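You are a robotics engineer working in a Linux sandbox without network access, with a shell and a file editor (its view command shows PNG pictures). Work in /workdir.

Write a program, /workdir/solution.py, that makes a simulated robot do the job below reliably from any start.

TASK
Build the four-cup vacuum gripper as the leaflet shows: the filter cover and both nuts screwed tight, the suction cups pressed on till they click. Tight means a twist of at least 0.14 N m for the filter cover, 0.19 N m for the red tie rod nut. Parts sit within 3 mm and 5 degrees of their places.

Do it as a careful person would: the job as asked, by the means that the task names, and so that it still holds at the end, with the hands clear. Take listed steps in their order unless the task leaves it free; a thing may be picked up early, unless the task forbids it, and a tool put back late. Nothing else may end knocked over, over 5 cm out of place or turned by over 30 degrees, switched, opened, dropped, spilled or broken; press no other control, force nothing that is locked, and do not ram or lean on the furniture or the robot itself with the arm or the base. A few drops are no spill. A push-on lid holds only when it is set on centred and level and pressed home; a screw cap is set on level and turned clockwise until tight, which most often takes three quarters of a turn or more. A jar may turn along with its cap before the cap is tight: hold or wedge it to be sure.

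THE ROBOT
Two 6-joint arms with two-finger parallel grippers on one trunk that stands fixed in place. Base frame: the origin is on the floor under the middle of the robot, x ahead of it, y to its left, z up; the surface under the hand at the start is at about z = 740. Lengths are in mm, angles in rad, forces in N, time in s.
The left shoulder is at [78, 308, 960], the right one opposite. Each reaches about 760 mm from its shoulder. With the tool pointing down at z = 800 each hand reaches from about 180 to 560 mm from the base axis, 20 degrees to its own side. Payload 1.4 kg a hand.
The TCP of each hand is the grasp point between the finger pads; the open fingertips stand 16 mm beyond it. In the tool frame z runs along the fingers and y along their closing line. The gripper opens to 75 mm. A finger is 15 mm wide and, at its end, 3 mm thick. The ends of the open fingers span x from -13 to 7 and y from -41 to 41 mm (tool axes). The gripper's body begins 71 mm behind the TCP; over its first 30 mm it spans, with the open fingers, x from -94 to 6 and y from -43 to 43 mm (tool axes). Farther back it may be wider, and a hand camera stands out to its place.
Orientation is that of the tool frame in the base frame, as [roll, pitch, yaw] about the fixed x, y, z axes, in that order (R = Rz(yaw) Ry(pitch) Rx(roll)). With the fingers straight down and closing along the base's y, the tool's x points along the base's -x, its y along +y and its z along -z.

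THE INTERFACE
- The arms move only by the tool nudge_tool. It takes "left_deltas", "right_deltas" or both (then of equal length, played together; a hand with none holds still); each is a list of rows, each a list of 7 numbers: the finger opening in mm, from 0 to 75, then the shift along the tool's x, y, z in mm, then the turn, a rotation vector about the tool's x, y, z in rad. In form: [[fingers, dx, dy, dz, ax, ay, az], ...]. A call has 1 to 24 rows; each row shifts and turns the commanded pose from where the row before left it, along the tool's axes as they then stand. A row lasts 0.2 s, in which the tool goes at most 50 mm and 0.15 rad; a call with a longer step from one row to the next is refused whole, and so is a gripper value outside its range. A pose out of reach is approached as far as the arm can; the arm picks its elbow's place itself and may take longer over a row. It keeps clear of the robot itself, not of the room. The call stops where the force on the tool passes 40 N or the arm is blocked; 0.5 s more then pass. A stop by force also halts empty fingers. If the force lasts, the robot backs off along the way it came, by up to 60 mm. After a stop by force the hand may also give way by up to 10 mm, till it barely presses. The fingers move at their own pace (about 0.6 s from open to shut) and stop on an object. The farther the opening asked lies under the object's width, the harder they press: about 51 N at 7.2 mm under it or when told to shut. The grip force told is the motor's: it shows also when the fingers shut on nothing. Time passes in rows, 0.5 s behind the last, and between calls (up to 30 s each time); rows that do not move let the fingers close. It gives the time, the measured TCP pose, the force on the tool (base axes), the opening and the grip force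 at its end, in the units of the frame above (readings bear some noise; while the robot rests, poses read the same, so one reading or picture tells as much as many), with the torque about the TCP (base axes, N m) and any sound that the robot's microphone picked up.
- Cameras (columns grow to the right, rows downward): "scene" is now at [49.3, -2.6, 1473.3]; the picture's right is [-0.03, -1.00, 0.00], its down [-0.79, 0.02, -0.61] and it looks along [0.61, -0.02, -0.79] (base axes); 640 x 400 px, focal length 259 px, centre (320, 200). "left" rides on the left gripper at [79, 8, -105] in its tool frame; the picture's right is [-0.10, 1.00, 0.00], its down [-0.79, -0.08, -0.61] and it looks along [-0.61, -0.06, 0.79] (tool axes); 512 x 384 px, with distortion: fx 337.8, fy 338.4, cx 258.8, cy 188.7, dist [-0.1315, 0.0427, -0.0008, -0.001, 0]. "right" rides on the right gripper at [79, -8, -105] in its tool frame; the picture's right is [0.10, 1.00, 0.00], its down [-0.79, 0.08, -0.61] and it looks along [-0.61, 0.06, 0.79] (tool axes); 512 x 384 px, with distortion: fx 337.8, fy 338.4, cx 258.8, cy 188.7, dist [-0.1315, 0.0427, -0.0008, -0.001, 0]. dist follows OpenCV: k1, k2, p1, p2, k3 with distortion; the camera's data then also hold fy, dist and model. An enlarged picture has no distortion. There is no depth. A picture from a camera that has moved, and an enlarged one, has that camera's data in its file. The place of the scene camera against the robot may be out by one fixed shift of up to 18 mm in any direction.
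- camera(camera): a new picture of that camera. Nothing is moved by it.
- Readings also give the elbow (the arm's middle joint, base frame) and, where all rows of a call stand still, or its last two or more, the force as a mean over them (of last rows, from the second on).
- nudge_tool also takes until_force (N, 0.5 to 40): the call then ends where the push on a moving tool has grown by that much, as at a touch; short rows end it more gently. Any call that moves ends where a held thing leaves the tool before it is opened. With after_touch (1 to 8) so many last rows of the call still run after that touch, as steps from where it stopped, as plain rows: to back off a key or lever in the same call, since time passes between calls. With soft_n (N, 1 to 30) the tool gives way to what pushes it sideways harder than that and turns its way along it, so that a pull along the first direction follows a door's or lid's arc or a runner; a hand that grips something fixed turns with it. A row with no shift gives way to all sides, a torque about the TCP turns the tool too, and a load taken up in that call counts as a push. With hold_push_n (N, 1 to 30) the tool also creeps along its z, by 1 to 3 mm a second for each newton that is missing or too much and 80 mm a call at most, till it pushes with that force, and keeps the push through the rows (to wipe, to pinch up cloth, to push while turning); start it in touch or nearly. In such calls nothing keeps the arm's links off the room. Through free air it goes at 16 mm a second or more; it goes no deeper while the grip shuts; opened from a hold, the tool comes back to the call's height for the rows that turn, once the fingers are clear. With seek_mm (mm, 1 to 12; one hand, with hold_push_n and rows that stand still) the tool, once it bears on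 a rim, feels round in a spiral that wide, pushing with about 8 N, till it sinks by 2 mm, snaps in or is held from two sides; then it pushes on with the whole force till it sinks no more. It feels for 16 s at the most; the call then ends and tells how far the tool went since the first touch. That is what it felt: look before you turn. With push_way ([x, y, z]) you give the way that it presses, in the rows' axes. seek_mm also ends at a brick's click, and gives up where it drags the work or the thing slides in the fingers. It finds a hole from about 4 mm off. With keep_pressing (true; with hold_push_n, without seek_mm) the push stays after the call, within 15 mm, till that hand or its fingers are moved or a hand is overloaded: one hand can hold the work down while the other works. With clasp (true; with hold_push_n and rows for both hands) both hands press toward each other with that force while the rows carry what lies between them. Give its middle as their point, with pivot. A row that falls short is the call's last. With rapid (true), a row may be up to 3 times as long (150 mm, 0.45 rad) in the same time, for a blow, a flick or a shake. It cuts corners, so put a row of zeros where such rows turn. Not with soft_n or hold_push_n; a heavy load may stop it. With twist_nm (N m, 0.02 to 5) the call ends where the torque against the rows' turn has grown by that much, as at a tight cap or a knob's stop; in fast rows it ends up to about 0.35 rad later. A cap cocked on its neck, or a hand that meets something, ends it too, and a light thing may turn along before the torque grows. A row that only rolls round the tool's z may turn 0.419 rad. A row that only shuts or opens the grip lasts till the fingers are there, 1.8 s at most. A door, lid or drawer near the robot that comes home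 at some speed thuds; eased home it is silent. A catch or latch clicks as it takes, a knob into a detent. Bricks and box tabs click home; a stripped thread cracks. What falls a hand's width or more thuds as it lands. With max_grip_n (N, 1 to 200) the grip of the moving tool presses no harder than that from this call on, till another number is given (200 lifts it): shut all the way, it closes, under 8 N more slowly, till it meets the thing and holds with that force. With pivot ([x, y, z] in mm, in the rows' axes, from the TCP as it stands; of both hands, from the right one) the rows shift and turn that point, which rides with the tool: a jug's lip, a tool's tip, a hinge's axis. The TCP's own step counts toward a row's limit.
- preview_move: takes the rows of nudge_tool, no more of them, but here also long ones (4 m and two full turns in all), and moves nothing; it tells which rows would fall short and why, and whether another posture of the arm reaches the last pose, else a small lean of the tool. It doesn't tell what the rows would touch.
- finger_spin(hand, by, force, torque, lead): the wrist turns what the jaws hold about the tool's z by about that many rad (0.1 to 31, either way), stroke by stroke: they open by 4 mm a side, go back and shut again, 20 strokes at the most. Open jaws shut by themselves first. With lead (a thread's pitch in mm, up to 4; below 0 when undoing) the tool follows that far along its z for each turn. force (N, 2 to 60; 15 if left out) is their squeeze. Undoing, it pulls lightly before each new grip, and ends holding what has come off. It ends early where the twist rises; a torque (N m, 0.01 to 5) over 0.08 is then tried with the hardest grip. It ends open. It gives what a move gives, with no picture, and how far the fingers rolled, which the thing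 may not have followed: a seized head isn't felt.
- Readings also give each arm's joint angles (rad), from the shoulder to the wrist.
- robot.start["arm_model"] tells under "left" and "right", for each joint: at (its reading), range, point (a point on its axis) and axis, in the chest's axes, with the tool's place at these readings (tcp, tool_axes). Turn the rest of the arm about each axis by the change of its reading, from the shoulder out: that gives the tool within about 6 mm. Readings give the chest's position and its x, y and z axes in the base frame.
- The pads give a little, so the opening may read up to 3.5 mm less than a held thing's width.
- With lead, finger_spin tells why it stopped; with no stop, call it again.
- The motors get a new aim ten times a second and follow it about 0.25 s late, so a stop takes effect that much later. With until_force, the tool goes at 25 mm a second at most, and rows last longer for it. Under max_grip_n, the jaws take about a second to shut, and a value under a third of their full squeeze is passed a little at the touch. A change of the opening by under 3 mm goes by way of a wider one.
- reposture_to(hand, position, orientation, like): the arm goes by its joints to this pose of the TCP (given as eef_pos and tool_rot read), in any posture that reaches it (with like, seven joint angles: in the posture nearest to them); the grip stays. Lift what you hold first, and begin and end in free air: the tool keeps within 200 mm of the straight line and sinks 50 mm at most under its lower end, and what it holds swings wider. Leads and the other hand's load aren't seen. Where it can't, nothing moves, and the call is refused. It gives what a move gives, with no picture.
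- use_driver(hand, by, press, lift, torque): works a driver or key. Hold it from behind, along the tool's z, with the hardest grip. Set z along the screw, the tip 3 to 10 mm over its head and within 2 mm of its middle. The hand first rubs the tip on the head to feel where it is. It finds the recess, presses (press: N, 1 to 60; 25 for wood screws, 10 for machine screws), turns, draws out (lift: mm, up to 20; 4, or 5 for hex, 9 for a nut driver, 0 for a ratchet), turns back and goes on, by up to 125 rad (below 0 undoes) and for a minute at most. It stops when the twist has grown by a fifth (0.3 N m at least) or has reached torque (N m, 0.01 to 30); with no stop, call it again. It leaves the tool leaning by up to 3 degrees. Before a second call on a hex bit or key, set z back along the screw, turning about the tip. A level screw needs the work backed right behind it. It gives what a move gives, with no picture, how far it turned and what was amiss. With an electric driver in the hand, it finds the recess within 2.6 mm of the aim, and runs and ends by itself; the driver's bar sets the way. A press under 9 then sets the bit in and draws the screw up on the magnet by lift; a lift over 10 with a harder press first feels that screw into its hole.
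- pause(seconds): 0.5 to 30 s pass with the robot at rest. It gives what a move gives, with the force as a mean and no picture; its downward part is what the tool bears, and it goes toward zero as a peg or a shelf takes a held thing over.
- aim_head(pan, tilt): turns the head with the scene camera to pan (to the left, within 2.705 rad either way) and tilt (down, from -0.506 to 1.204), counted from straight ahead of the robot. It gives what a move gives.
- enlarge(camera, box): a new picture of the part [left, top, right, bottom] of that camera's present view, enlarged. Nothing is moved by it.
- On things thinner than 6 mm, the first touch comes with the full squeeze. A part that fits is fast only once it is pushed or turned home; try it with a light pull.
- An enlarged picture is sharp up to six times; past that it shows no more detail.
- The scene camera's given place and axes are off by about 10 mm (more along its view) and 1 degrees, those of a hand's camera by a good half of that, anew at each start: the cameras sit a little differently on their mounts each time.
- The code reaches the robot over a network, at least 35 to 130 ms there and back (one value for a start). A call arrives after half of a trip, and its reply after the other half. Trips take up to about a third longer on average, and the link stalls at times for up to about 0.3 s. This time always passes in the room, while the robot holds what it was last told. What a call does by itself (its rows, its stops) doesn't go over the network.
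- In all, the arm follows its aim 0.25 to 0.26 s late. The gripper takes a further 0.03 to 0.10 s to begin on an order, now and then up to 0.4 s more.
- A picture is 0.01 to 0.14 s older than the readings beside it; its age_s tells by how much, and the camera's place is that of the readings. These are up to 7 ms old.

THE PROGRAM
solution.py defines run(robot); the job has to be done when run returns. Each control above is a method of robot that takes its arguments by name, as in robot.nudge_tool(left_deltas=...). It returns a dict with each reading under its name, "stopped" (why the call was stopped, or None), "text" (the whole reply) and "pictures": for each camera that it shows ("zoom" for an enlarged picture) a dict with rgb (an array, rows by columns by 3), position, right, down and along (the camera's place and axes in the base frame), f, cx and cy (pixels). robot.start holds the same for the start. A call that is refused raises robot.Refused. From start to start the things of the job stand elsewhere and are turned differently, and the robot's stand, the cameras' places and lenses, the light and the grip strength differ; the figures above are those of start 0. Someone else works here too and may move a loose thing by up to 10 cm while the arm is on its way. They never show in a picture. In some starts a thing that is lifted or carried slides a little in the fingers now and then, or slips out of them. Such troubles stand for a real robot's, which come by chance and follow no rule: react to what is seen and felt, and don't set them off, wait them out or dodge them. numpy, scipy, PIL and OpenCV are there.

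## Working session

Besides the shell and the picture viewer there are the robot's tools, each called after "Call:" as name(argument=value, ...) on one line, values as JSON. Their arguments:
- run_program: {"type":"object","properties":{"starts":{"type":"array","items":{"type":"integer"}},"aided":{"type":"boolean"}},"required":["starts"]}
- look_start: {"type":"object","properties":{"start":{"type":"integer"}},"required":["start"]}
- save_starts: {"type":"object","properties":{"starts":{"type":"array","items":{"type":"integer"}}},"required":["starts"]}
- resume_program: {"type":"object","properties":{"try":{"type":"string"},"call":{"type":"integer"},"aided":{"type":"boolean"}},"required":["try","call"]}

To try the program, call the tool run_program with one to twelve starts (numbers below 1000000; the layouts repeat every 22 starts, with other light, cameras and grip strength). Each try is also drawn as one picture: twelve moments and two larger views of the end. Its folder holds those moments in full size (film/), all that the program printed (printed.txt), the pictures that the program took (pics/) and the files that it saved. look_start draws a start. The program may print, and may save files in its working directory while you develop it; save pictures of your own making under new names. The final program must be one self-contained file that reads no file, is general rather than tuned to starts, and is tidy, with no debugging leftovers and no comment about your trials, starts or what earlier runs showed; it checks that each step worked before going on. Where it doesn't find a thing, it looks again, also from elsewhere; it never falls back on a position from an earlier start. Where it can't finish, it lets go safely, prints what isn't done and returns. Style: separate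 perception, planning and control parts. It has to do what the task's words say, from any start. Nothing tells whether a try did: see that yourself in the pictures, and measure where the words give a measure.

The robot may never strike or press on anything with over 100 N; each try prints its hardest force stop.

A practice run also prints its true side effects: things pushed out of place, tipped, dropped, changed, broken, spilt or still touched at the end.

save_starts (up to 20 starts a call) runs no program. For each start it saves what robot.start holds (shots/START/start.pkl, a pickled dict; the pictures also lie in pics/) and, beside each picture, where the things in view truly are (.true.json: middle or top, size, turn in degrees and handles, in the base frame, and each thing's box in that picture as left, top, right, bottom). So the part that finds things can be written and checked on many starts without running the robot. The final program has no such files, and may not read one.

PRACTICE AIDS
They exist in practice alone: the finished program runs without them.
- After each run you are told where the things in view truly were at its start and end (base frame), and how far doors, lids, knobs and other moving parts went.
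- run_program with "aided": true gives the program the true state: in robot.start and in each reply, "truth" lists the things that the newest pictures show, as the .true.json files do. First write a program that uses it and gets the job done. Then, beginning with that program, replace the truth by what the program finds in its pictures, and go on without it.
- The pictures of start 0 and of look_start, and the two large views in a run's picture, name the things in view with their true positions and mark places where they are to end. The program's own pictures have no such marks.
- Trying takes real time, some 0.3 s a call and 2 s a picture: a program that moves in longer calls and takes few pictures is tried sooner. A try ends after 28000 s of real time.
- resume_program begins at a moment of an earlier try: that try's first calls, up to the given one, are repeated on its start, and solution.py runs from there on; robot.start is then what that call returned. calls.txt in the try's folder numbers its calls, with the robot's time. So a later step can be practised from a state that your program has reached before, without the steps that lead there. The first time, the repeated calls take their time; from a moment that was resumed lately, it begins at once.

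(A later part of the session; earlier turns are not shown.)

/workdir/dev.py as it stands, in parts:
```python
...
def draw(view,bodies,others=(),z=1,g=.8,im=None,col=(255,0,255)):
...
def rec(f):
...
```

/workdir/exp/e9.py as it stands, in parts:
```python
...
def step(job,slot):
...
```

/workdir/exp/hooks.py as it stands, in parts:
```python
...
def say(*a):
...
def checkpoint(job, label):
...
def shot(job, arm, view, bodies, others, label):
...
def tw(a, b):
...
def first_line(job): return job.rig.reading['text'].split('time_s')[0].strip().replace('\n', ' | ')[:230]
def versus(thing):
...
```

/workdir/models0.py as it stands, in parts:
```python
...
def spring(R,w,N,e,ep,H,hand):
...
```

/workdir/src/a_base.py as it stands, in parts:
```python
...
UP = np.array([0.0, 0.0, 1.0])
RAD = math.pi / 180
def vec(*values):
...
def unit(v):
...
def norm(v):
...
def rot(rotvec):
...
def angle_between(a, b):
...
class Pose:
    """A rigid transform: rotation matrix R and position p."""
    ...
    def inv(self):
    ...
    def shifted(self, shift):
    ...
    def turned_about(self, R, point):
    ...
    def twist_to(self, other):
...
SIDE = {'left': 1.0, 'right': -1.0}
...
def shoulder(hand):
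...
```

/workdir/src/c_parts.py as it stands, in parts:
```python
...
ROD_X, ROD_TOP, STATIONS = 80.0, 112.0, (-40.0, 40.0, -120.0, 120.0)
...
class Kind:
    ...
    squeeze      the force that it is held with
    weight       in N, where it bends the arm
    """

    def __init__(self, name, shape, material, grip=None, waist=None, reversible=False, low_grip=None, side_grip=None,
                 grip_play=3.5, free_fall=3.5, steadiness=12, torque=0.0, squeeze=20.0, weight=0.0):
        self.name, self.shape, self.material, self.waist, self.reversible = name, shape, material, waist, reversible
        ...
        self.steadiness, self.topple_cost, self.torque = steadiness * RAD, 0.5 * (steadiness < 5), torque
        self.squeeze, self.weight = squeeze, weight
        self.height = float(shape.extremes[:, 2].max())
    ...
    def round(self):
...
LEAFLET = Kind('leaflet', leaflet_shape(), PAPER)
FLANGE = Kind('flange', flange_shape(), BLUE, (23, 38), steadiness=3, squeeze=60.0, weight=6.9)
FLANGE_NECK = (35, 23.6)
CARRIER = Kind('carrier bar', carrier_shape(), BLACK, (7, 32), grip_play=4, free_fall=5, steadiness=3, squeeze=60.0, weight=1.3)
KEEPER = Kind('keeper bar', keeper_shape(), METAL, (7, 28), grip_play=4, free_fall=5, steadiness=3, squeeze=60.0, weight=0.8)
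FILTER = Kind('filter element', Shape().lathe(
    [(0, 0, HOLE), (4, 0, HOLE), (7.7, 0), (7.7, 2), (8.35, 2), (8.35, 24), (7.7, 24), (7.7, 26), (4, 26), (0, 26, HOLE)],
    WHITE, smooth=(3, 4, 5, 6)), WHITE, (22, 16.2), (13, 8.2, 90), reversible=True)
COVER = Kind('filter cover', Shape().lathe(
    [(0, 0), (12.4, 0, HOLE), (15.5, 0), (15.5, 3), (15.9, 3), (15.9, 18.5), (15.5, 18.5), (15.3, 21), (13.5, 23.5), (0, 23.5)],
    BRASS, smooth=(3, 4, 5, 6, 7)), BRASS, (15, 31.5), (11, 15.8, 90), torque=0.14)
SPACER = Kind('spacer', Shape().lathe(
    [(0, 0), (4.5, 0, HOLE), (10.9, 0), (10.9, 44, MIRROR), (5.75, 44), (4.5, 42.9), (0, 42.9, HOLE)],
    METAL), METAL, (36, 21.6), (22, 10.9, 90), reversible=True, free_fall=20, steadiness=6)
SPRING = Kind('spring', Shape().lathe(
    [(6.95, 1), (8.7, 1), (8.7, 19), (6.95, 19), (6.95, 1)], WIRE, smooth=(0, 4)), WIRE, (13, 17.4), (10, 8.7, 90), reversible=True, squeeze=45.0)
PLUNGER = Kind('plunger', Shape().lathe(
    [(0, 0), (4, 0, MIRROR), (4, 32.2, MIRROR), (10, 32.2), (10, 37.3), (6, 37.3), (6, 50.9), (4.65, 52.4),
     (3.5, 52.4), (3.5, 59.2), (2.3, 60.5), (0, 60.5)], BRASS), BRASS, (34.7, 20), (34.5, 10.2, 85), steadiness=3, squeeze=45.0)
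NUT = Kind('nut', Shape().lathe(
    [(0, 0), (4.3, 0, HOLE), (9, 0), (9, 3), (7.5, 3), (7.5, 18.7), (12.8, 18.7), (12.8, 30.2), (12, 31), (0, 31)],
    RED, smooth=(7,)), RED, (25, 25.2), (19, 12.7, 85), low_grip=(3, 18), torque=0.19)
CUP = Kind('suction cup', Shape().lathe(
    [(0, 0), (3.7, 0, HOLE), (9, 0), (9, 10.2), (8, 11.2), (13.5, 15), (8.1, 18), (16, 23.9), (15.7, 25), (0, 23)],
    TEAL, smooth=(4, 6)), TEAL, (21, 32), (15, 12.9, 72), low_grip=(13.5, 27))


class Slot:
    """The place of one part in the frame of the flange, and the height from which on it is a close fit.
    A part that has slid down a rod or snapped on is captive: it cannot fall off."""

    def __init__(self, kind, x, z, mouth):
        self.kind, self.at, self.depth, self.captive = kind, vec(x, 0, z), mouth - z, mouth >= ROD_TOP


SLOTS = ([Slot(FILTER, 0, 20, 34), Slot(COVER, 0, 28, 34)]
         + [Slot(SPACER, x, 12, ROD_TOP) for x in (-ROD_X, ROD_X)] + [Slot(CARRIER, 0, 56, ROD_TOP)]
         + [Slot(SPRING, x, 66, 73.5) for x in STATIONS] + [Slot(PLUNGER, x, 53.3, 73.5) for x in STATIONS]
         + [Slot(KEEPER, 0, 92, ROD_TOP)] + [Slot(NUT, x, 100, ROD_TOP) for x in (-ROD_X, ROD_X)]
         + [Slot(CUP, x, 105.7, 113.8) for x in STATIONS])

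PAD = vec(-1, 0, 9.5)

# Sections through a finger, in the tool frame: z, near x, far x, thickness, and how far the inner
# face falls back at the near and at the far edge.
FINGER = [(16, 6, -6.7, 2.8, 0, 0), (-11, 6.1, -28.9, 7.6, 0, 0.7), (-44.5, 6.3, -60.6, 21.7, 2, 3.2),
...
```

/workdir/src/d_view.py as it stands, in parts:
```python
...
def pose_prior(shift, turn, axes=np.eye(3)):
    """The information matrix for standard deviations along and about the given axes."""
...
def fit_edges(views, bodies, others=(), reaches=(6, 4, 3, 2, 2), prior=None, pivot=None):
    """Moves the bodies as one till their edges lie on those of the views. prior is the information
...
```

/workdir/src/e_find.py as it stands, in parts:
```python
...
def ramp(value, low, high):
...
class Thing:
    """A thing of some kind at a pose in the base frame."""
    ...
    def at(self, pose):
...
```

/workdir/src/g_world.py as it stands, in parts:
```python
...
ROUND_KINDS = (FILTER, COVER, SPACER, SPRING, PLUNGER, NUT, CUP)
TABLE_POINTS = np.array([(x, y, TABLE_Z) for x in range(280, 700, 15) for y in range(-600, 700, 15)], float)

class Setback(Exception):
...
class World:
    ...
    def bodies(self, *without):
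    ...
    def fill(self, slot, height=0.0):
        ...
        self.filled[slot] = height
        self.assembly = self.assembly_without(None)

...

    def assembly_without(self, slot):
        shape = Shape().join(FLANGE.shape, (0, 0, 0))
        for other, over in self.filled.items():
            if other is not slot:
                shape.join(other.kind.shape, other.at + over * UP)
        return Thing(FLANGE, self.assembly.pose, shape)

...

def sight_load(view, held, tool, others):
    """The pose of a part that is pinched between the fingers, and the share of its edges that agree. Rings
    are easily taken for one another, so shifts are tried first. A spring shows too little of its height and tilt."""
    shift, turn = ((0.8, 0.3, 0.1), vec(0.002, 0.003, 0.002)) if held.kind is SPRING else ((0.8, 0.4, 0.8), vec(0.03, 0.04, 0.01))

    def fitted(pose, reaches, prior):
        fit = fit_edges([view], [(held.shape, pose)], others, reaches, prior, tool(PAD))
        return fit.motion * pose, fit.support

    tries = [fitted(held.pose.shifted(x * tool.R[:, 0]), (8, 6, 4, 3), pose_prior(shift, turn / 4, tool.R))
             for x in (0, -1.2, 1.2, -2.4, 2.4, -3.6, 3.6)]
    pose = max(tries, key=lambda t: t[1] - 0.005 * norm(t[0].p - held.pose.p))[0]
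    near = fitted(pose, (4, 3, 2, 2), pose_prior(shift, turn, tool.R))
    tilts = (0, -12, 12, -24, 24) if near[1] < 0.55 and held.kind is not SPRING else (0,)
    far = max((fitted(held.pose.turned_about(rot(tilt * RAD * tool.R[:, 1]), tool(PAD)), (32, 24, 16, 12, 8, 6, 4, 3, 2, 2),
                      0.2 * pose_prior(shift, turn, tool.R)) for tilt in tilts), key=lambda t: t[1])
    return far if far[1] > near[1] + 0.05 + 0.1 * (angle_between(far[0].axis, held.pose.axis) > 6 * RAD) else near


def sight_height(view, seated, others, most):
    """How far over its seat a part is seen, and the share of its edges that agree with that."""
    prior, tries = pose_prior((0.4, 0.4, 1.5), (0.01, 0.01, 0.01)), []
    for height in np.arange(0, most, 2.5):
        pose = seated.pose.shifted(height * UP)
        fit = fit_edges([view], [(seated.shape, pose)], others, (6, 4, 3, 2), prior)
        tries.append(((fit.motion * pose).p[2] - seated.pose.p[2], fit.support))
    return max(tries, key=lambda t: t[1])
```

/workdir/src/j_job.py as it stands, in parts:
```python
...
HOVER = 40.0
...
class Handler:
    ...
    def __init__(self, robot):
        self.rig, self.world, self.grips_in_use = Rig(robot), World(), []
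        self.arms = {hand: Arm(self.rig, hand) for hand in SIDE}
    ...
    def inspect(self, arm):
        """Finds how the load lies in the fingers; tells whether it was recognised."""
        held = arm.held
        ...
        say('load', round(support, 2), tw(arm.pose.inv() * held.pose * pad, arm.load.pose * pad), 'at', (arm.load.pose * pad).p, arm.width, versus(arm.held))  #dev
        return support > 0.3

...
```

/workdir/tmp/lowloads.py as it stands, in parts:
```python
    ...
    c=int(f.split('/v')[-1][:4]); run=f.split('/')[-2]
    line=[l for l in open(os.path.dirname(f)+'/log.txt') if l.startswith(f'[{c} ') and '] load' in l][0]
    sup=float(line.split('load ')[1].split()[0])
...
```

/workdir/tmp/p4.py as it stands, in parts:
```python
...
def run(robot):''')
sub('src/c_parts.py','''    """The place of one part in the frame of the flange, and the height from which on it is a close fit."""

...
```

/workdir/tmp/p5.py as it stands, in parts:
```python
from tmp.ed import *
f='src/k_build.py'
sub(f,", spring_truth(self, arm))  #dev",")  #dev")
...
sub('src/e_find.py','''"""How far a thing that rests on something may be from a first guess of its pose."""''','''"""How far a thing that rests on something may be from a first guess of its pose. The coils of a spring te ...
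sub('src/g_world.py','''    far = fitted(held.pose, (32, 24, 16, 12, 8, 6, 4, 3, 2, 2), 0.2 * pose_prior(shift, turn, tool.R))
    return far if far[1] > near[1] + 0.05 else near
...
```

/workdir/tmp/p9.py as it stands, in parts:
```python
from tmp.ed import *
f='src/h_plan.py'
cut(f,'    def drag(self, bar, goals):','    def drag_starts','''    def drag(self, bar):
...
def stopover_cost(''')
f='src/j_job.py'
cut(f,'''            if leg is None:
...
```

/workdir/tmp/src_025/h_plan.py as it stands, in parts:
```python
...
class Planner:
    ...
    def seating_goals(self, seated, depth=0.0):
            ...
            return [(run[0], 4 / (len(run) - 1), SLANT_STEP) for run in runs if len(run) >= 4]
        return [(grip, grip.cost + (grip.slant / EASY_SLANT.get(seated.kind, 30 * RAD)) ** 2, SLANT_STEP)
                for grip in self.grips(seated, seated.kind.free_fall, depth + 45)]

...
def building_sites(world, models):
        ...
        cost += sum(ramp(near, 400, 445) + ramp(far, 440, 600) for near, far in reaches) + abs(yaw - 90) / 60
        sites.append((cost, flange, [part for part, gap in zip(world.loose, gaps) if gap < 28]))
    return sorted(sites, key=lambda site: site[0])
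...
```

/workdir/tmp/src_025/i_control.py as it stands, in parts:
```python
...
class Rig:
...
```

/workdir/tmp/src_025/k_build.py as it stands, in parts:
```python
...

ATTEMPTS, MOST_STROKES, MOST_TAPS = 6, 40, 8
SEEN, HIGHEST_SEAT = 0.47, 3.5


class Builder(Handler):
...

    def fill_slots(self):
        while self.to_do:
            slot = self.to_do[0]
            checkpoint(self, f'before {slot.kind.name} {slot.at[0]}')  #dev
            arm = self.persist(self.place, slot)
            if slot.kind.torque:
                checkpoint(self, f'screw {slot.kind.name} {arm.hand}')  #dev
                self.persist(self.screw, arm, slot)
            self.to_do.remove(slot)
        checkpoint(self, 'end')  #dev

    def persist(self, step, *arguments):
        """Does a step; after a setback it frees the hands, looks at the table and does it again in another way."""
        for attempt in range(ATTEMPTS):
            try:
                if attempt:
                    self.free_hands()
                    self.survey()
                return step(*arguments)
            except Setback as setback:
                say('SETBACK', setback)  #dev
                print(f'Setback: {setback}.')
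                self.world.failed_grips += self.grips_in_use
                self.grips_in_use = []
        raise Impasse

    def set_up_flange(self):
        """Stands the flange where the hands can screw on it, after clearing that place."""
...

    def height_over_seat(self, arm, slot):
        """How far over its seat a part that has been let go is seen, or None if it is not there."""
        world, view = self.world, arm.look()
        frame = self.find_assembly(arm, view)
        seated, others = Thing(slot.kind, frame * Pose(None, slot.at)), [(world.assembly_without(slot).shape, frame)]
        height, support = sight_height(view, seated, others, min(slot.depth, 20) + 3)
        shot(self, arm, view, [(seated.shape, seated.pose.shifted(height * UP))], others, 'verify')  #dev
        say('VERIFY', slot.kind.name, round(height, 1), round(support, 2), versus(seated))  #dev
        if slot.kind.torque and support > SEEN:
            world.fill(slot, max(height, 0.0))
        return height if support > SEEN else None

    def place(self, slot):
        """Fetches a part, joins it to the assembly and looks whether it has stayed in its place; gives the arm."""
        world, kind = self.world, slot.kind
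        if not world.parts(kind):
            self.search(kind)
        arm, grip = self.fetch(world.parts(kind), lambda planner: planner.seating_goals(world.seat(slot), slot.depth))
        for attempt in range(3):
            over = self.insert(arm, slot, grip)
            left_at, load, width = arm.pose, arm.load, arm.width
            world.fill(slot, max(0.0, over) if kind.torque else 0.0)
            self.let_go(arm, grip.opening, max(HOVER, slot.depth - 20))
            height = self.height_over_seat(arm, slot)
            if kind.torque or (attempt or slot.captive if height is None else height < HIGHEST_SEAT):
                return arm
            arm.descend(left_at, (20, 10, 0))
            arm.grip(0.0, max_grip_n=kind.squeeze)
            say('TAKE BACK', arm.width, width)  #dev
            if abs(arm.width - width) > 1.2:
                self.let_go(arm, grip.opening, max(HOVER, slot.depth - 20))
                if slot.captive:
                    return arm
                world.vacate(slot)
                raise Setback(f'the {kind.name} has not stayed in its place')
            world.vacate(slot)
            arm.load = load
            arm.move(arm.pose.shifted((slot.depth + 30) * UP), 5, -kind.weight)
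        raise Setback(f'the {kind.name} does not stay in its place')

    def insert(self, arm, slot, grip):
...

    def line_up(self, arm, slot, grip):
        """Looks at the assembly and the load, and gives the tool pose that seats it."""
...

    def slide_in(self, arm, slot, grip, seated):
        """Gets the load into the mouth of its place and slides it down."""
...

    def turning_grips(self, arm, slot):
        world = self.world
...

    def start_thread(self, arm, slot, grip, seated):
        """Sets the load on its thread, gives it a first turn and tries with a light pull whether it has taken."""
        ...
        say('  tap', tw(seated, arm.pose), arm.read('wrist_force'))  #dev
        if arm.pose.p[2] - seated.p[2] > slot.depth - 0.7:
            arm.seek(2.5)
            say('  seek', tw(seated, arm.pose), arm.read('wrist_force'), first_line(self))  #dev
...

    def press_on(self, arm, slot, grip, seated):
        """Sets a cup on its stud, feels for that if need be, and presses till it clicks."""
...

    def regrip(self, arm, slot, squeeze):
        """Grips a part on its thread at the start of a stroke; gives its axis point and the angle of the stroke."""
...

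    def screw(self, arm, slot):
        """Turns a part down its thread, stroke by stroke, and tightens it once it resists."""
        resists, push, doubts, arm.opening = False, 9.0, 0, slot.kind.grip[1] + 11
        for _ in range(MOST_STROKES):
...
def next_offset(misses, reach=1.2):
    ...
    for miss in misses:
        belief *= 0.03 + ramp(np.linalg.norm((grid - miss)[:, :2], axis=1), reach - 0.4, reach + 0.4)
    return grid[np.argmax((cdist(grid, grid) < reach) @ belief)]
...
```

```bash
cd /workdir && ./py tmp/four.py 025_31/589 025_31/713 025_31/878 025_36/575 025_30/1493 022_12/682
```

```text
(no output)
```

View /workdir/tmp/a.png

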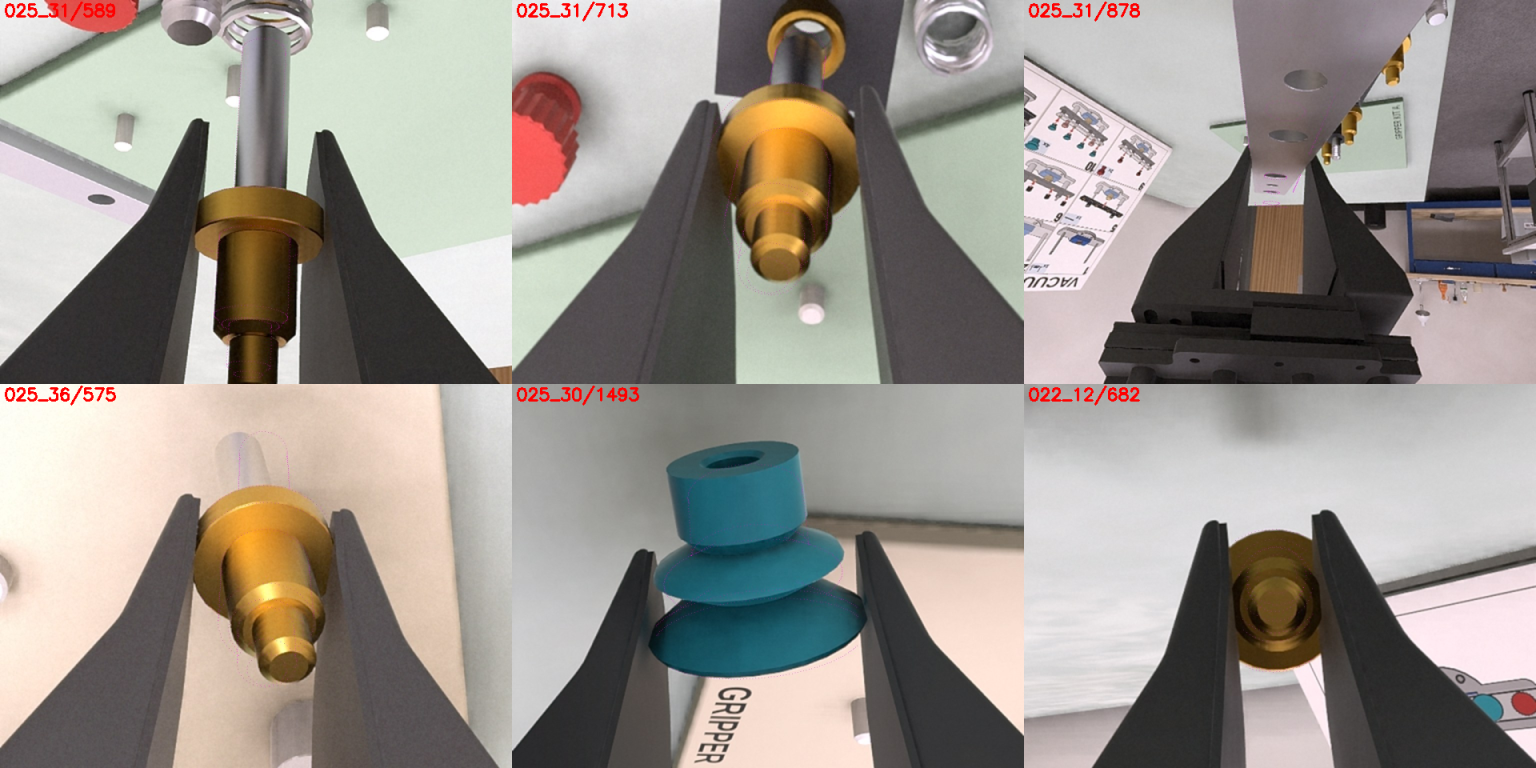

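```bash
cd /workdir && cat > tmp/e1.py <<'EOF'
import sys; sys.path.insert(0,'/workdir')
from tmp.ed import *
cut('src/g_world.py','def sight_load','def sight_height','''def sight_load(view, held, tool, others):
    """The pose of a part that is pinched between the fingers, and the share of its edges that agree. Rings are easily taken
    for one another, so it is sought from several guesses, and from ever wilder ones while it is not seen clearly.
    A spring shows too little of its height and tilt."""
    shift, turn = ((0.8, 0.3, 0.1), vec(0.002, 0.003, 0.002)) if held.kind is SPRING else ((0.8, 0.4, 0.8), vec(0.03, 0.04, 0.01))
    pad, prior = tool(PAD), pose_prior(shift, turn, tool.R)

    def fitted(pose, reaches, prior):
        fit = fit_edges([view], [(held.shape, pose)], others, reaches, prior, pad)
        return fit.motion * pose, fit.support

    def guess(depth=0.0, cant=0.0, tilt=0.0):
        return held.pose.turned_about(rot(tool.R @ (cant, tilt, 0) * RAD), pad).shifted(depth * unit(pad - view.pose.p))

    def better(known, rival):
        return rival if rival[1] > known[1] + 0.05 + 0.1 * (angle_between(rival[0].axis, held.pose.axis) > 6 * RAD) else known

    tries = [fitted(held.pose.shifted(x * tool.R[:, 0]), (8, 6, 4, 3), pose_prior(shift, turn / 4, tool.R))
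             for x in (0, -1.2, 1.2, -2.4, 2.4, -3.6, 3.6)]
    pose = max(tries, key=lambda t: t[1] - 0.005 * norm(t[0].p - held.pose.p))[0]
    best = better(fitted(pose, (4, 3, 2, 2), prior), fitted(held.pose, WIDE_REACHES, 0.2 * prior))
    if best[1] < held.kind.clearness + 0.08 and held.kind is not SPRING:
        guesses = itertools.product((0, -6, 6, -12, 12), (0, -7, 7), (0, -12, 12, -24, 24))
        pose = max((fitted(guess(*way), WIDE_REACHES[:-2], 0.05 * prior) for way in guesses if np.count_nonzero(way) < 3), key=lambda t: t[1])[0]
        best = better(best, fitted(pose, (8, 6, 4, 3, 2, 2), 0.2 * prior))
    return best


''')
sub('src/g_world.py',"TABLE_POINTS = ","WIDE_REACHES = (32, 24, 16, 12, 8, 6, 4, 3, 2, 2)\nTABLE_POINTS = ")
sub('src/c_parts.py',"    weight       in N, where it bends the arm\n","    weight       in N, where it bends the arm\n    clearness    the share of its edges that agree at the least when it is rightly seen between the fingers\n")
sub('src/c_parts.py',"torque=0.0, squeeze=20.0, weight=0.0):","torque=0.0, squeeze=20.0, weight=0.0, clearness=0.55):")
sub('src/c_parts.py',"self.squeeze, self.weight = squeeze, weight","self.squeeze, self.weight, self.clearness = squeeze, weight, clearness")
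sub('src/c_parts.py',"free_fall=20, steadiness=6)","free_fall=20, steadiness=6, clearness=0.43)")
sub('src/c_parts.py',"(10, 8.7, 90), reversible=True, squeeze=45.0)","(10, 8.7, 90),\n    reversible=True, squeeze=45.0, clearness=0.3)")
sub('src/c_parts.py',"low_grip=(3, 18), torque=0.19)","low_grip=(3, 18), torque=0.19, clearness=0.43)")
sub('src/c_parts.py',"low_grip=(13.5, 27))","low_grip=(13.5, 27), clearness=0.5)")
sub('src/c_parts.py',"squeeze=60.0, weight=6.9)","squeeze=60.0, weight=6.9, clearness=0.5)")
EOF
./py tmp/e1.py; cat > tmp/reload.py <<'EOF'
import sys; sys.path.insert(0,'/workdir')
from dev import *
import re
ims=[]
for a in sys.argv[1:]:
    r,c=a.split(':')[0].split('/'); run=r.replace('_','_start'); f=f'/workdir/runs/{run}/v{int(c):04d}_load.pkl'
    line=[l for l in open(os.path.dirname(f)+'/log.txt') if l.startswith(f'[{c} ') and '] load' in l][0]
    w,m,v,d,load=rec(f); tool=m.tool(d['q']); held=load.at(tool*load.pose)
    t0=time.time(); pose,sup=sight_load(v,held,tool,w.bodies()); t=(tool.inv()*held.pose*Pose(None,held.shape.middle)).twist_to(tool.inv()*pose*Pose(None,held.shape.middle))
    true=re.search(r'TRUE\[(.*?)\] (tilt\d+)',line)
    print(a,round(sup,2),t[:3].round(1),(t[3:]/RAD).round(),'%.1fs'%(time.time()-t0),true and ((np.array(true.group(1).split(),float)-(pose(held.shape.middle)-held.middle)).round(1),true.group(2),round(angle_between(pose.axis,UP)/RAD)),flush=True)
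    ims.append(cv2.resize(draw(v,[(held.shape,pose)],z=2),(512,384),interpolation=cv2.INTER_AREA))
while len(ims)%3: ims.append(0*ims[0])
cv2.imwrite('/workdir/tmp/a.png',np.vstack([np.hstack(ims[k:k+3]) for k in range(0,len(ims),3)])[...,::-1])
EOF
./py tmp/reload.py 022_0/616 022_12/682 022_6/82 025_23/714 025_23/1080 025_30/1466 025_30/1493 025_31/584 025_31/589 025_31/621 025_31/713 025_31/772 025_31/878 025_31/889 025_31/902 025_36/575 025_36/582 025_37/114 025_37/898 025_37/922 025_37/1086 025_38/606 025_38/611 025_37/166
```

```text
022_0/616 0.36 [-1.1  0.2 -0. ] [ 0.  0. -0.] 2.3s (array([ 8.3,  3.5, -0.2]), 'tilt17', 1)
022_12/682 0.43 [-2.7 -0.4 -0.3] [1. 1. 0.] 3.5s (array([ 2.8, 12.2, -4.1]), 'tilt78', 86)
022_6/82 0.79 [ 0.7  0.3 -0.3] [-0. -6. -0.] 2.3s (array([-0.2,  5.5, -1.4]), 'tilt6', 6)
025_23/714 0.53 [-0.1 -0.   0.2] [0. 0. 0.] 0.2s (array([  7.6, -13.6,  -1.5]), 'tilt0', 0)
025_23/1080 0.78 [ 0.2 -0.1 -0.6] [-0. -7.  1.] 5.7s None
025_30/1466 0.8 [ 0.7  0.  -1.3] [ 0.  3. -0.] 0.6s None
025_30/1493 0.29 [ 1.7 -0.1 -0.7] [ 0.  1. -0.] 5.6s None
025_31/584 0.81 [  6.8  -0.1 -13.2] [ 0. -2.  0.] 2.4s (array([-0.2,  6.4, -2.1]), 'tilt1', 1)
025_31/589 0.87 [  8.5  -0.2 -12.7] [ 1. -2.  1.] 3.6s (array([-0.8,  5.5, -1.5]), 'tilt2', 2)
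025_31/621 0.86 [ 11.4  -0.3 -11.6] [0. 2. 0.] 3.9s (array([ 0.3,  4.6, -1.4]), 'tilt0', 1)
025_31/713 0.85 [-3.3 -0.   5.2] [ 1. -0.  0.] 0.7s (array([-0.2,  5.5, -1.6]), 'tilt1', 2)
025_31/772 0.79 [-1.4 -0.2  2.2] [-0.  1. -0.] 0.6s (array([-0.3,  5.6, -1.4]), 'tilt0', 0)
025_31/878 0.37 [-0.1  0.1  0.3] [-0. -0.  0.] 2.8s (array([1. , 8.4, 2.6]), 'tilt8', 1)
025_31/889 0.73 [-2.4  0.2  0.7] [-0. -1. -0.] 0.3s (array([ 0.5,  5. , -0.3]), 'tilt10', 10)
025_31/902 0.65 [-8.2 -0.   3.5] [-1. -5.  1.] 2.0s (array([-2. ,  4.4, -4.5]), 'tilt15', 30)
025_36/575 0.75 [-0.6 -0.8  0.8] [ 6. -1.  0.] 0.4s (array([-16.8,   9.7,  -1.3]), 'tilt7', 7)
025_36/582 0.87 [-0.6 -0.9  0.8] [ 6.  0. -0.] 4.1s (array([-10.3,   9.2,  -1. ]), 'tilt6', 6)
025_37/114 0.52 [-0.  0.  0.] [-0. -0.  0.] 0.3s (array([-0.9, 23.9,  1.3]), 'tilt1', 1)
025_37/898 0.61 [ 0. -0. -0.] [ 0. -0. -0.] 2.7s (array([ 0.9, 25.7,  0.4]), 'tilt2', 2)
025_37/922 0.63 [-0. -0.  0.] [ 0.  0. -0.] 0.3s (array([ 0.1, 25.4,  0. ]), 'tilt1', 1)
025_37/1086 0.52 [-0.  0.  0.] [ 0. -0.  0.] 0.2s (array([276.4, -48.3, -35.6]), 'tilt0', 0)
025_38/606 0.76 [  6.3  -0.8 -10.5] [ 2.  0. -0.] 2.7s (array([  7.7, -11.7,  -2.4]), 'tilt2', 2)
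025_38/611 0.84 [ 5.1 -0.4 -9. ] [ 0. -1.  0.] 4.0s (array([ 10.5, -10.9,  -0.6]), 'tilt1', 1)
025_37/166 0.59 [-0.3  0.1  0.3] [-0.  0. -0.] 0.7s (array([-2.6, 22.9, -2.1]), 'tilt0', 0)
```

```bash
cd /workdir && cat > tmp/e1.py <<'EOF'
import sys; sys.path.insert(0,'/workdir')
from tmp.ed import *
sub('src/g_world.py','''        guesses = itertools.product((0, -6, 6, -12, 12), (0, -7, 7), (0, -12, 12, -24, 24))
        pose = max((fitted(guess(*way), WIDE_REACHES[:-2], 0.05 * prior) for way in guesses if np.count_nonzero(way) < 3), key=lambda t: t[1])[0]
''','''        guesses = [guess(depth, cant) for depth in range(-12, 13, 6) for cant in (-7, 0, 7)] + [guess(cant=cant) for cant in (-14, 14)]
        guesses += [guess(depth, 0, tilt) for depth in (-6, 6) for tilt in (-12, 12)] + [guess(tilt=tilt) for tilt in range(-28, 29, 8)]
        pose = max((fitted(pose, WIDE_REACHES[:-2], 0.05 * prior) for pose in guesses), key=lambda t: t[1])[0]
''')
EOF
./py tmp/e1.py; ./py tmp/reload.py 022_0/616 025_30/1493 025_31/878 025_31/902 025_31/621 025_23/1080; cat > tmp/stat5.py <<'EOF'
import re,glob,sys,collections,numpy as np
def arr(s): return np.array(s.split(),float)
want=sys.argv[1]
for f in sorted(sum([glob.glob(f'/workdir/runs/{r}_*/log.txt') for r in sys.argv[2:]],[])):
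    lines=open(f).read().splitlines(); run=f.split('/')[-2][-2:]; kind=None; out=[]
    for i,l in enumerate(lines):
        m=re.search(r'CHECKPOINT before (\D+?) -?\d',l)
        if m: kind=m.group(1); out.append('|') if kind==want else 0
        if '] assembly' in l: A=re.search(r'TRUE\[(.*?)\]',l)
        if '] load' in l: L=re.search(r'TRUE\[(.*?)\] tilt(\d+)',l); sup=l.split()[3]
        if '] before ' in l and kind==want and A and L:
            b=[arr(x) for x in re.findall(r'\[([^\[\]]*)\]',l)[1:3]]; vis=(arr(L.group(1))-arr(A.group(1)))[:2]; e=b[1][:2]
            t=arr(re.findall(r'\[([^\[\]]*)\]',lines[i+1])[-3])
            if np.abs(vis).max()<8: out.append(f"v{np.hypot(*vis):.1f}a{np.hypot(*e):.1f}t{np.hypot(*(vis+e)):.1f}{'+' if t[2]<-4.3 else '-'}")
    print(run,' '.join(out))
EOF
./py tmp/stat5.py spring 025; ./py tmp/stat5.py plunger 025
```

```text
022_0/616 0.88 [ 1.9 -0.4  0.3] [ 1. 16.  0.] 1.8s (array([11.3,  4.1, -0.5]), 'tilt17', 17)
025_30/1493 0.29 [ 1.7 -0.1 -0.7] [ 0.  1. -0.] 4.7s None
025_31/878 0.7 [-7.3 -1.5 -8.2] [-0. 16. -3.] 2.3s (array([-0.7,  8.6, -8.6]), 'tilt8', 17)
025_31/902 0.65 [-8.2 -0.   3.5] [-1. -5.  1.] 1.4s (array([-2. ,  4.4, -4.5]), 'tilt15', 30)
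025_31/621 0.86 [ 11.4  -0.3 -11.6] [0. 2. 0.] 3.0s (array([ 0.3,  4.6, -1.4]), 'tilt0', 1)
025_23/1080 0.78 [ 0.2 -0.1 -0.6] [-1. -7.  0.] 4.9s None
22 | v0.8a0.4t1.2- v0.4a1.5t1.1+ | v1.0a1.8t1.6+ | v1.6a1.2t2.8- | v1.2a0.7t1.6+
23 | v0.4a0.9t0.7- | v1.2a2.5t2.9- v1.0a0.7t1.7- | v0.3a0.3t0.1+ | v0.9a0.6t1.5- v0.7a0.6t1.3+
24 | v0.3a0.6t0.4+ | v0.3a1.4t1.6- | v1.4a0.5t1.1+ | v1.0a0.5t1.5- v1.7a0.6t1.1+
25 
26 | v0.8a0.3t0.8+ | v2.8a0.5t2.4- v1.2a0.8t0.4+ | v1.2a0.1t1.2+ | v1.7a0.1t1.7- v1.3a0.5t1.6+
30 | v0.6a0.7t1.3- | v0.8a0.3t0.9+ | v0.1a0.3t0.3- v0.6a0.5t0.8+ | v0.8a0.1t0.7- v1.6a0.9t1.7+
31 | v0.4a0.1t0.5+ | v1.0a1.1t2.2+ | v0.7a0.3t1.0+ | v1.1a0.3t1.4+
35 | v0.9a1.8t1.4- v0.8a0.7t0.6- | v0.6a0.2t0.4+ | v0.7a0.7t1.3+ | v0.6a0.4t0.4+
36 | v1.0a1.2t1.0+ | v0.6a0.3t0.5+ | v0.8a1.2t1.9+ | v1.5a0.3t1.4+
37 | v1.5a0.9t1.7- v1.0a1.7t1.8- v0.9a0.3t1.0- v0.9a0.6t0.4+ | v0.8a1.5t2.1+ | v1.9a0.9t2.8- v0.9a0.5t1.2- v0.1a0.9t0.9+ | v1.4a0.5t1.9- v1.6a0.2t1.7- v1.6a1.4t2.9- v0.5a0.4t0.5+
38 | v0.6a0.7t1.2- v0.6a0.2t0.4+ | v0.3a2.0t1.8- v0.4a0.8t0.4+ | v0.9a0.8t1.5- | v2.3a0.5t2.3+
41 | v0.8a1.9t2.7- v1.0a1.5t1.2- | v1.1a0.6t0.5- | v1.9a1.5t0.7- v1.6a0.6t2.1+ | v2.5a1.0t2.2+
22 | v1.3a0.4t0.9+ | v1.4a1.4t1.0+ | v1.9a0.5t1.5+ | v0.5a0.6t1.0+
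23 | v0.7a1.6t2.1- | v1.2a0.6t0.6+ | v0.9a0.5t0.9+ | v1.6a0.7t1.6+
24 | v0.4a0.4t0.8- | v2.1a0.5t1.7+ | v1.0a0.7t0.6+ | v1.5a0.8t0.8+
25 
26 | v1.2a0.2t1.1+ | v1.0a0.7t1.5+ | v1.0a0.5t0.5+ | v0.9a0.4t1.1+
30 | v0.7a0.5t0.8- | v0.6a0.3t0.9+ | v1.1a0.9t1.9+ | v0.8a1.5t1.0- v0.4a1.3t1.7+ v1.1a0.4t0.9+
31 | v0.9a0.2t0.6+ | v1.0a0.5t1.3+ | v0.7a1.3t1.9+ v1.2a1.1t1.4+ v1.4a0.5t1.1+ | v1.3a0.2t1.4-
35 | v1.2a1.8t1.4+ | v1.8a0.7t2.5+ | v1.1a0.8t0.8+ | v0.9a0.6t0.2+
36 | v0.4a0.4t0.8+ | v1.0a0.3t0.7- | v1.0a0.1t1.1- v0.3a1.7t1.7+ v0.8a2.5t3.2- | v2.4a0.8t3.2+
37 | v0.6a0.8t1.1+ | v1.2a1.2t1.3- v0.7a1.0t1.2+ v1.3a1.2t2.5+ v0.6a1.6t1.2+ | v1.9a0.9t2.8+ | v0.8a0.6t1.4-
38 | v1.2a0.3t0.9- | v0.7a0.7t0.0+ | v1.8a1.2t2.9+ | v2.4a0.4t2.8+
41 | v0.6a0.2t0.7- | v1.2a0.3t0.9+ | v2.9a1.2t1.7+ | v2.7a0.3t2.6-
```

```bash
cd /workdir && cat > tmp/e1.py <<'EOF'
import sys; sys.path.insert(0,'/workdir')
from tmp.ed import *
cut('src/c_parts.py','class Slot:','PAD = ','''class Slot:
    """The place of one part in the frame of the flange, and the height from which on it is a close fit.
    A part that has slid down a rod or snapped on is captive: it cannot fall off. A plunger rests on a spring,
    which stands higher than its mouth by `rim`; without the spring it sinks by as much."""

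    def __init__(self, kind, x, z, mouth, spring=None):
        self.kind, self.at, self.depth, self.captive = kind, vec(x, 0, z), mouth - z, mouth >= ROD_TOP
        self.spring, self.rim = spring, spring.at[2] + SPRING.height - mouth if spring else 0.0


SPRING_SLOTS = [Slot(SPRING, x, 66, 73.5) for x in STATIONS]
SLOTS = ([Slot(FILTER, 0, 20, 34), Slot(COVER, 0, 28, 34)]
         + [Slot(SPACER, x, 12, ROD_TOP) for x in (-ROD_X, ROD_X)] + [Slot(CARRIER, 0, 56, ROD_TOP)]
         + SPRING_SLOTS + [Slot(PLUNGER, spring.at[0], 53.3, 73.5, spring) for spring in SPRING_SLOTS]
         + [Slot(KEEPER, 0, 92, ROD_TOP)] + [Slot(NUT, x, 100, ROD_TOP) for x in (-ROD_X, ROD_X)]
         + [Slot(CUP, x, 105.7, 113.8) for x in STATIONS])

''')
sub('src/g_world.py','self.assembly_without(None)','self.assembly_without()',0)
sub('src/g_world.py','''    def assembly_without(self, slot):
        shape = Shape().join(FLANGE.shape, (0, 0, 0))
        for other, over in self.filled.items():
            if other is not slot:
                shape.join(other.kind.shape, other.at + over * UP)
''','''    def assembly_without(self, *slots):
        shape = Shape().join(FLANGE.shape, (0, 0, 0))
        for slot, over in self.filled.items():
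            if slot not in slots:
                shape.join(slot.kind.shape, slot.at + over * UP)
''')
cut('src/g_world.py','def sight_height',None,'''def sight_height(view, world, frame, slot):
    """How far over its seat a part is seen in the assembly, and the share of its edges that agree with that."""
    seat, prior, tries = frame * Pose(None, slot.at), pose_prior((0.4, 0.4, 1.5), (0.01, 0.01, 0.01)), []
    cases = [(world.assembly_without(slot), np.arange(0, min(slot.depth, 20) + 3, 2.5))]
    if slot.spring:
        cases.append((world.assembly_without(slot, slot.spring), [-slot.rim]))
    for rest, heights in cases:
        for pose in [seat.shifted(height * UP) for height in heights]:
            fit = fit_edges([view], [(slot.kind.shape, pose)], [(rest.shape, frame)], (6, 4, 3, 2), prior)
            tries.append(((fit.motion * pose).p[2] - seat.p[2], fit.support))
    return max(tries, key=lambda t: t[1])
''')
f='src/k_build.py'
sub(f,'''ATTEMPTS, MOST_STROKES, MOST_TAPS = 6, 40, 8
SEEN, HIGHEST_SEAT = 0.47, 3.5
''','''ATTEMPTS, MOST_TRIES, MOST_STROKES = 7, 9, 90
SEEN, HIGHEST_SEAT = 0.47, 3.5

# Feeling round for a mouth tilts these parts in the fingers, so it comes after so many plain tries, or never.
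PLAIN_TRIES = {CARRIER: 2, KEEPER: 4, SPRING: MOST_TRIES, PLUNGER: MOST_TRIES}
''')
cut(f,'    def fill_slots(self):','    def set_up_flange','''    def fill_slots(self):
        while self.to_do:
            checkpoint(self, f'before {self.to_do[0].kind.name} {self.to_do[0].at[0]}')  #dev
            self.persist(lambda: self.place(self.to_do[0]))
            if self.to_do[0].kind.torque:
                checkpoint(self, f'screw {self.to_do[0].kind.name}')  #dev
                self.persist(lambda: self.screw(self.to_do[0]))
            del self.to_do[0]
        checkpoint(self, 'end')  #dev

    def persist(self, step):
        """Does a step; after a setback it frees the hands, looks at the table and does it again in another way."""
        for self.setbacks in range(ATTEMPTS):
            try:
                if self.setbacks:
                    self.free_hands()
                    self.survey()
                return step()
            except Setback as setback:
                say('SETBACK', setback)  #dev
                print(f'Setback: {setback}.')
                self.world.failed_grips += self.grips_in_use
                self.grips_in_use = []
        raise Impasse

''')
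cut(f,'    def height_over_seat','    def line_up','''    def height_over_seat(self, arm, slot):
        """How far over its seat a part that has been let go is seen, or None if it is not there."""
        view = arm.look()
        frame = self.find_assembly(arm, view)
        height, support = sight_height(view, self.world, frame, slot)
        seated = Thing(slot.kind, frame * Pose(None, slot.at))  #dev
        shot(self, arm, view, [(seated.shape, seated.pose.shifted(height * UP))], [(self.world.assembly_without(slot).shape, frame)], 'verify')  #dev
        say('VERIFY', slot.kind.name, round(height, 1), round(support, 2), versus(seated))  #dev
        if slot.kind.torque and support > SEEN:
            self.world.fill(slot, max(height, 0.0))
        return height if support > SEEN else None

    def place(self, slot):
        """Fetches a part and joins it to the assembly. Where it is not seen in its place, the fingers feel for it and take it back."""
        world, kind, clear = self.world, slot.kind, max(HOVER, slot.depth - 20)
        if not world.parts(kind):
            self.search(kind)
        arm, grip = self.fetch(world.parts(kind), lambda planner: planner.seating_goals(world.seat(slot), slot.depth))
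        for attempt in range(3):
            over = self.insert(arm, slot, grip)
            left_at, load, width = arm.pose, arm.load, arm.width
            world.fill(slot, max(0.0, over) if kind.torque else 0.0)
            self.let_go(arm, grip.opening, clear)
            height = self.height_over_seat(arm, slot)
            sunk = bool(slot.spring) and height is not None and height < -slot.rim / 2
            if kind.torque or (slot.captive if height is None else height < HIGHEST_SEAT and not sunk):
                return
            arm.descend(left_at.shifted(sunk * (3 - slot.rim - over) * UP), (20, 10, 0))
            arm.grip(0.0, max_grip_n=kind.squeeze)
            say('TAKE BACK', arm.width, width)  #dev
            felt = abs(arm.width - width) < 1.2
            if not felt or attempt and height is None:
                self.let_go(arm, grip.opening, clear)
                if felt or slot.captive:
                    return
                world.vacate(slot)
                raise Setback(f'the {kind.name} has not stayed in its place')
            world.vacate(slot)
            arm.load = load
            arm.move(arm.pose.shifted((slot.depth + (1 + sunk) * slot.rim + 30) * UP), 5, -kind.weight)
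            if sunk:
                world.vacate(slot.spring)
                self.to_do.insert(0, slot.spring)
                raise Setback('a spring has come off')
        raise Setback(f'the {kind.name} does not stay in its place')

    def insert(self, arm, slot, grip):
        """Slides the load into its place, starts it on its thread or presses it on; gives how far it is from its seat.
        After a miss the hand draws well back, looks again and tries where the mouth is now likeliest."""
        kind, misses = slot.kind, []
        join = self.start_thread if kind.torque else self.press_on if kind is CUP else self.slide_in
        self.hover(arm, slot, grip)
        for attempt in range(MOST_TRIES):
            seated = self.line_up(arm, slot, grip)
            aim = seated.shifted(next_offset(misses))
            arm.descend(aim.shifted(slot.depth * UP), [slot.rim + 5] * bool(slot.rim) + [9, 5.5, 2.5])
            say('before', aim.p - seated.p, tw(seated.shifted(slot.depth * UP), arm.pose))  #dev
            misses.append(arm.pose.p - seated.p)
            joined = join(arm, slot, grip, aim, attempt >= PLAIN_TRIES.get(kind, 0))
            self.check_hold(arm)
            arm.relax()
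            if joined:
                return arm.pose.p[2] - seated.p[2]
            above = seated.shifted((slot.depth + slot.rim + 14) * UP)
            arm.move(arm.pose.shifted((above.p[2] + 16 - arm.pose.p[2]) * UP), 5, -kind.weight)
            if kind.round:
                arm.move(above)
            else:
                self.hover(arm, slot, grip)
        raise Setback(f'the {kind.name} does not go into its place')

    def hover(self, arm, slot, grip):
        """Brings the load over its place; a bar stays aside, where it does not hide the assembly."""
        height = slot.depth + slot.rim
        if slot.kind.round:
            self.go(arm, arm.joints(grip.pose.shifted((height + 30) * UP)))
            arm.move(seating_pose(arm.load, slot, self.find_assembly(arm), grip.pose).shifted((height + 14) * UP))
        else:
            asides = [grip.pose.shifted(grip.pose.R @ (50, side, 0) * (1, 1, 0) + (height + 45) * UP) for side in (-55, 55)]
            self.go(arm, max((arm.model.joints(pose) for pose in asides), key=joint_slack))

''')
cut(f,'    def slide_in','    def turning_grips','''    def slide_in(self, arm, slot, grip, seated, may_seek):
        """Lowers the load into the mouth of its place and slides it down."""
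        def left_to_go():
            return arm.pose.p[2] - seated.p[2]

        arm.move(seated.shifted((slot.depth - (8.5 if slot.kind is SPRING else 7)) * UP), 2)
        say('  tap', tw(seated.shifted(slot.depth * UP), arm.pose), arm.read('wrist_force'))  #dev
        if may_seek and left_to_go() > slot.depth - 4.3:
            arm.seek(3.0)
            say('  seek', tw(seated.shifted(slot.depth * UP), arm.pose), arm.read('wrist_force'), first_line(self))  #dev
        if left_to_go() > slot.depth - 4.3:
            return False
        rise = self.planner().rise(arm.hand, seated, grip.opening)
        rise = min(rise, slot.kind.free_fall) if rise > 2 else 0.0
        arm.move(Pose(seated.R, (*arm.pose.p[:2], seated.p[2] + rise)), 6, 0.0 if rise else 1.5)
        if left_to_go() > rise + 2.5:
            arm.press(7.0)
        say('  SHORT', slot.kind.name, round(rise, 1), tw(seated, arm.pose), arm.read('wrist_force'))  #dev
        return left_to_go() < rise + HIGHEST_SEAT

''')
sub(f,'''    def start_thread(self, arm, slot, grip, seated):''','''    def start_thread(self, arm, slot, grip, seated, may_seek):''')
sub(f,'''        if arm.pose.p[2] - seated.p[2] > slot.depth - 0.7:
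''','''        if may_seek and arm.pose.p[2] - seated.p[2] > slot.depth - 0.7:
''')
cut(f,'    def press_on','    def regrip','''    def press_on(self, arm, slot, grip, seated, may_seek):
        """Sets a cup on its stud and, if that has entered it, presses till it clicks; not on if the hand is pushed aslant."""
        snaps = self.rig.snaps
        arm.move(seated.shifted((slot.depth - 8) * UP), 2)
        say('  tap', tw(seated, arm.pose), arm.read('wrist_force'), first_line(self))  #dev
        if self.rig.snaps == snaps and arm.pose.p[2] - seated.p[2] < slot.depth - 1.2:
            arm.seek(2.5)
            say('  seek', tw(seated, arm.pose), arm.read('wrist_force'), first_line(self))  #dev
            for push in (8, 12, 16):
                if self.rig.snaps == snaps and angle_between(arm.pose.axis, seated.axis) < 2 * RAD and norm(arm.pose.p - seated.p) < 7:
                    arm.press(push)
                    say('  press', push, tw(seated, arm.pose), arm.read('wrist_force'), arm.width, first_line(self))  #dev
        return self.rig.snaps > snaps

''')
sub(f,'''    def screw(self, arm, slot):
        """Turns a part down its thread, stroke by stroke, and tightens it once it resists."""
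''','''    def screw(self, slot):
        """Turns a part down its thread with the hand that has the longer stroke, and tightens it once it resists."""
        arm = max(self.arms.values(), key=lambda arm: len(self.turning_grips(arm, slot)) - 1.5 * arm.parked)
''')
sub(f,"belief *= 0.03 + ramp(","belief *= 0.3 + 0.7 * ramp(")
sub('src/j_job.py','self.rig, self.world, self.grips_in_use = Rig(robot), World(), []','self.rig, self.world, self.grips_in_use, self.setbacks = Rig(robot), World(), [], 0')
sub('src/j_job.py','''tells whether it was recognised."""''','''tells whether it was recognised, less strictly with each setback."""''')
sub('src/j_job.py','return support > 0.3','return support > held.kind.clearness * (1 - 0.12 * self.setbacks)')
sub('src/h_plan.py','''        return [(grip, grip.cost + (grip.slant / EASY_SLANT.get(seated.kind, 30 * RAD)) ** 2, SLANT_STEP)
                for grip in self.grips(seated, seated.kind.free_fall, depth + 45)]''','''        shakiness = {hand: ramp(norm((seated.pose.p - shoulder(hand))[:2]), 460, 540) for hand in SIDE}
        return [(grip, grip.cost + shakiness[grip.hand] + (grip.slant / EASY_SLANT.get(seated.kind, 30 * RAD)) ** 2, SLANT_STEP)
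                for grip in self.grips(seated, seated.kind.free_fall, depth + 45)]''')
sub('src/h_plan.py','''        sites.append((cost, flange,''','''        cost += sum(ramp(world.table.frame.inv()(flange.pose((end, 0, 0)))[0], 70, 0) for end in STATIONS[2:])
        sites.append((cost, flange,''')
EOF
./py tmp/e1.py; cat > tmp/t1.py <<'EOF'
import sys; sys.path.insert(0,'/workdir')
from dev import *
ms=[]
for k in range(9):
    o=next_offset(ms); print(o[:2],end=' '); ms.append(o)
print()
out=[]
for f in sorted(glob.glob('/workdir/runs/025*/v*_verify.pkl')):
    c=int(f.split('/v')[-1][:4]); run=f.split('/')[-2]
    line=[l for l in open(os.path.dirname(f)+'/log.txt') if l.startswith(f'[{c} ') and '] VERIFY' in l][0]
    if 'VERIFY plunger' not in line: continue
    w,m,v,d,load=rec(f); slot=list(w.filled)[-1]
    frame=w.assembly.pose; frame=sight_assembly(v,w.assembly,w.bodies(w.assembly)).motion*frame
    h,s=sight_height(v,w,frame,slot); out.append(f'{run[-2:]}/{c}:{h:.1f},{s:.2f}')
print(' '.join(out))
EOF
./py tmp/t1.py
```

```text
[0. 0.] [-0.5  0.5] [ 0.75 -1.  ] [1.25 1.  ] [-1.25 -1.  ] [-1.   1.5] [ 1.75 -0.5 ] [-0.25 -2.  ] [-2.25  0.  ] 
22/579:0.5,0.80 22/602:0.5,0.74 22/627:0.2,0.85 22/651:0.7,0.74 23/578:1.3,0.76 23/600:1.0,0.78 23/623:0.5,0.83 23/665:-0.0,0.75 24/602:0.8,0.81 24/624:0.3,0.79 24/646:0.4,0.79 24/689:0.8,0.77 26/681:0.6,0.79 26/703:0.7,0.84 26/726:-0.1,0.90 26/749:1.2,0.81 30/653:1.2,0.76 30/677:0.5,0.82 30/699:0.2,0.77 30/736:-11.3,0.87 30/755:-11.2,0.86 31/553:0.3,0.72 31/576:1.0,0.83 31/702:-10.7,0.72 31/761:-11.6,0.80 31/781:-12.2,0.72 31/805:-0.0,0.85 35/587:1.2,0.76 35/610:0.5,0.70 35/660:0.0,0.84 35/705:0.2,0.92 36/538:0.7,0.80 36/565:0.4,0.76 36/613:-0.1,0.84 36/636:0.3,0.88 37/912:1.9,0.68 37/969:0.1,0.68 37/1010:0.7,0.59 37/1034:0.3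,0.87 38/597:0.9,0.80 38/714:1.3,0.72 38/737:1.9,0.95 38/799:0.7,0.74 41/639:0.6,0.81 41/661:0.7,0.80 41/687:-0.0,0.86 41/711:1.2,0.83
```

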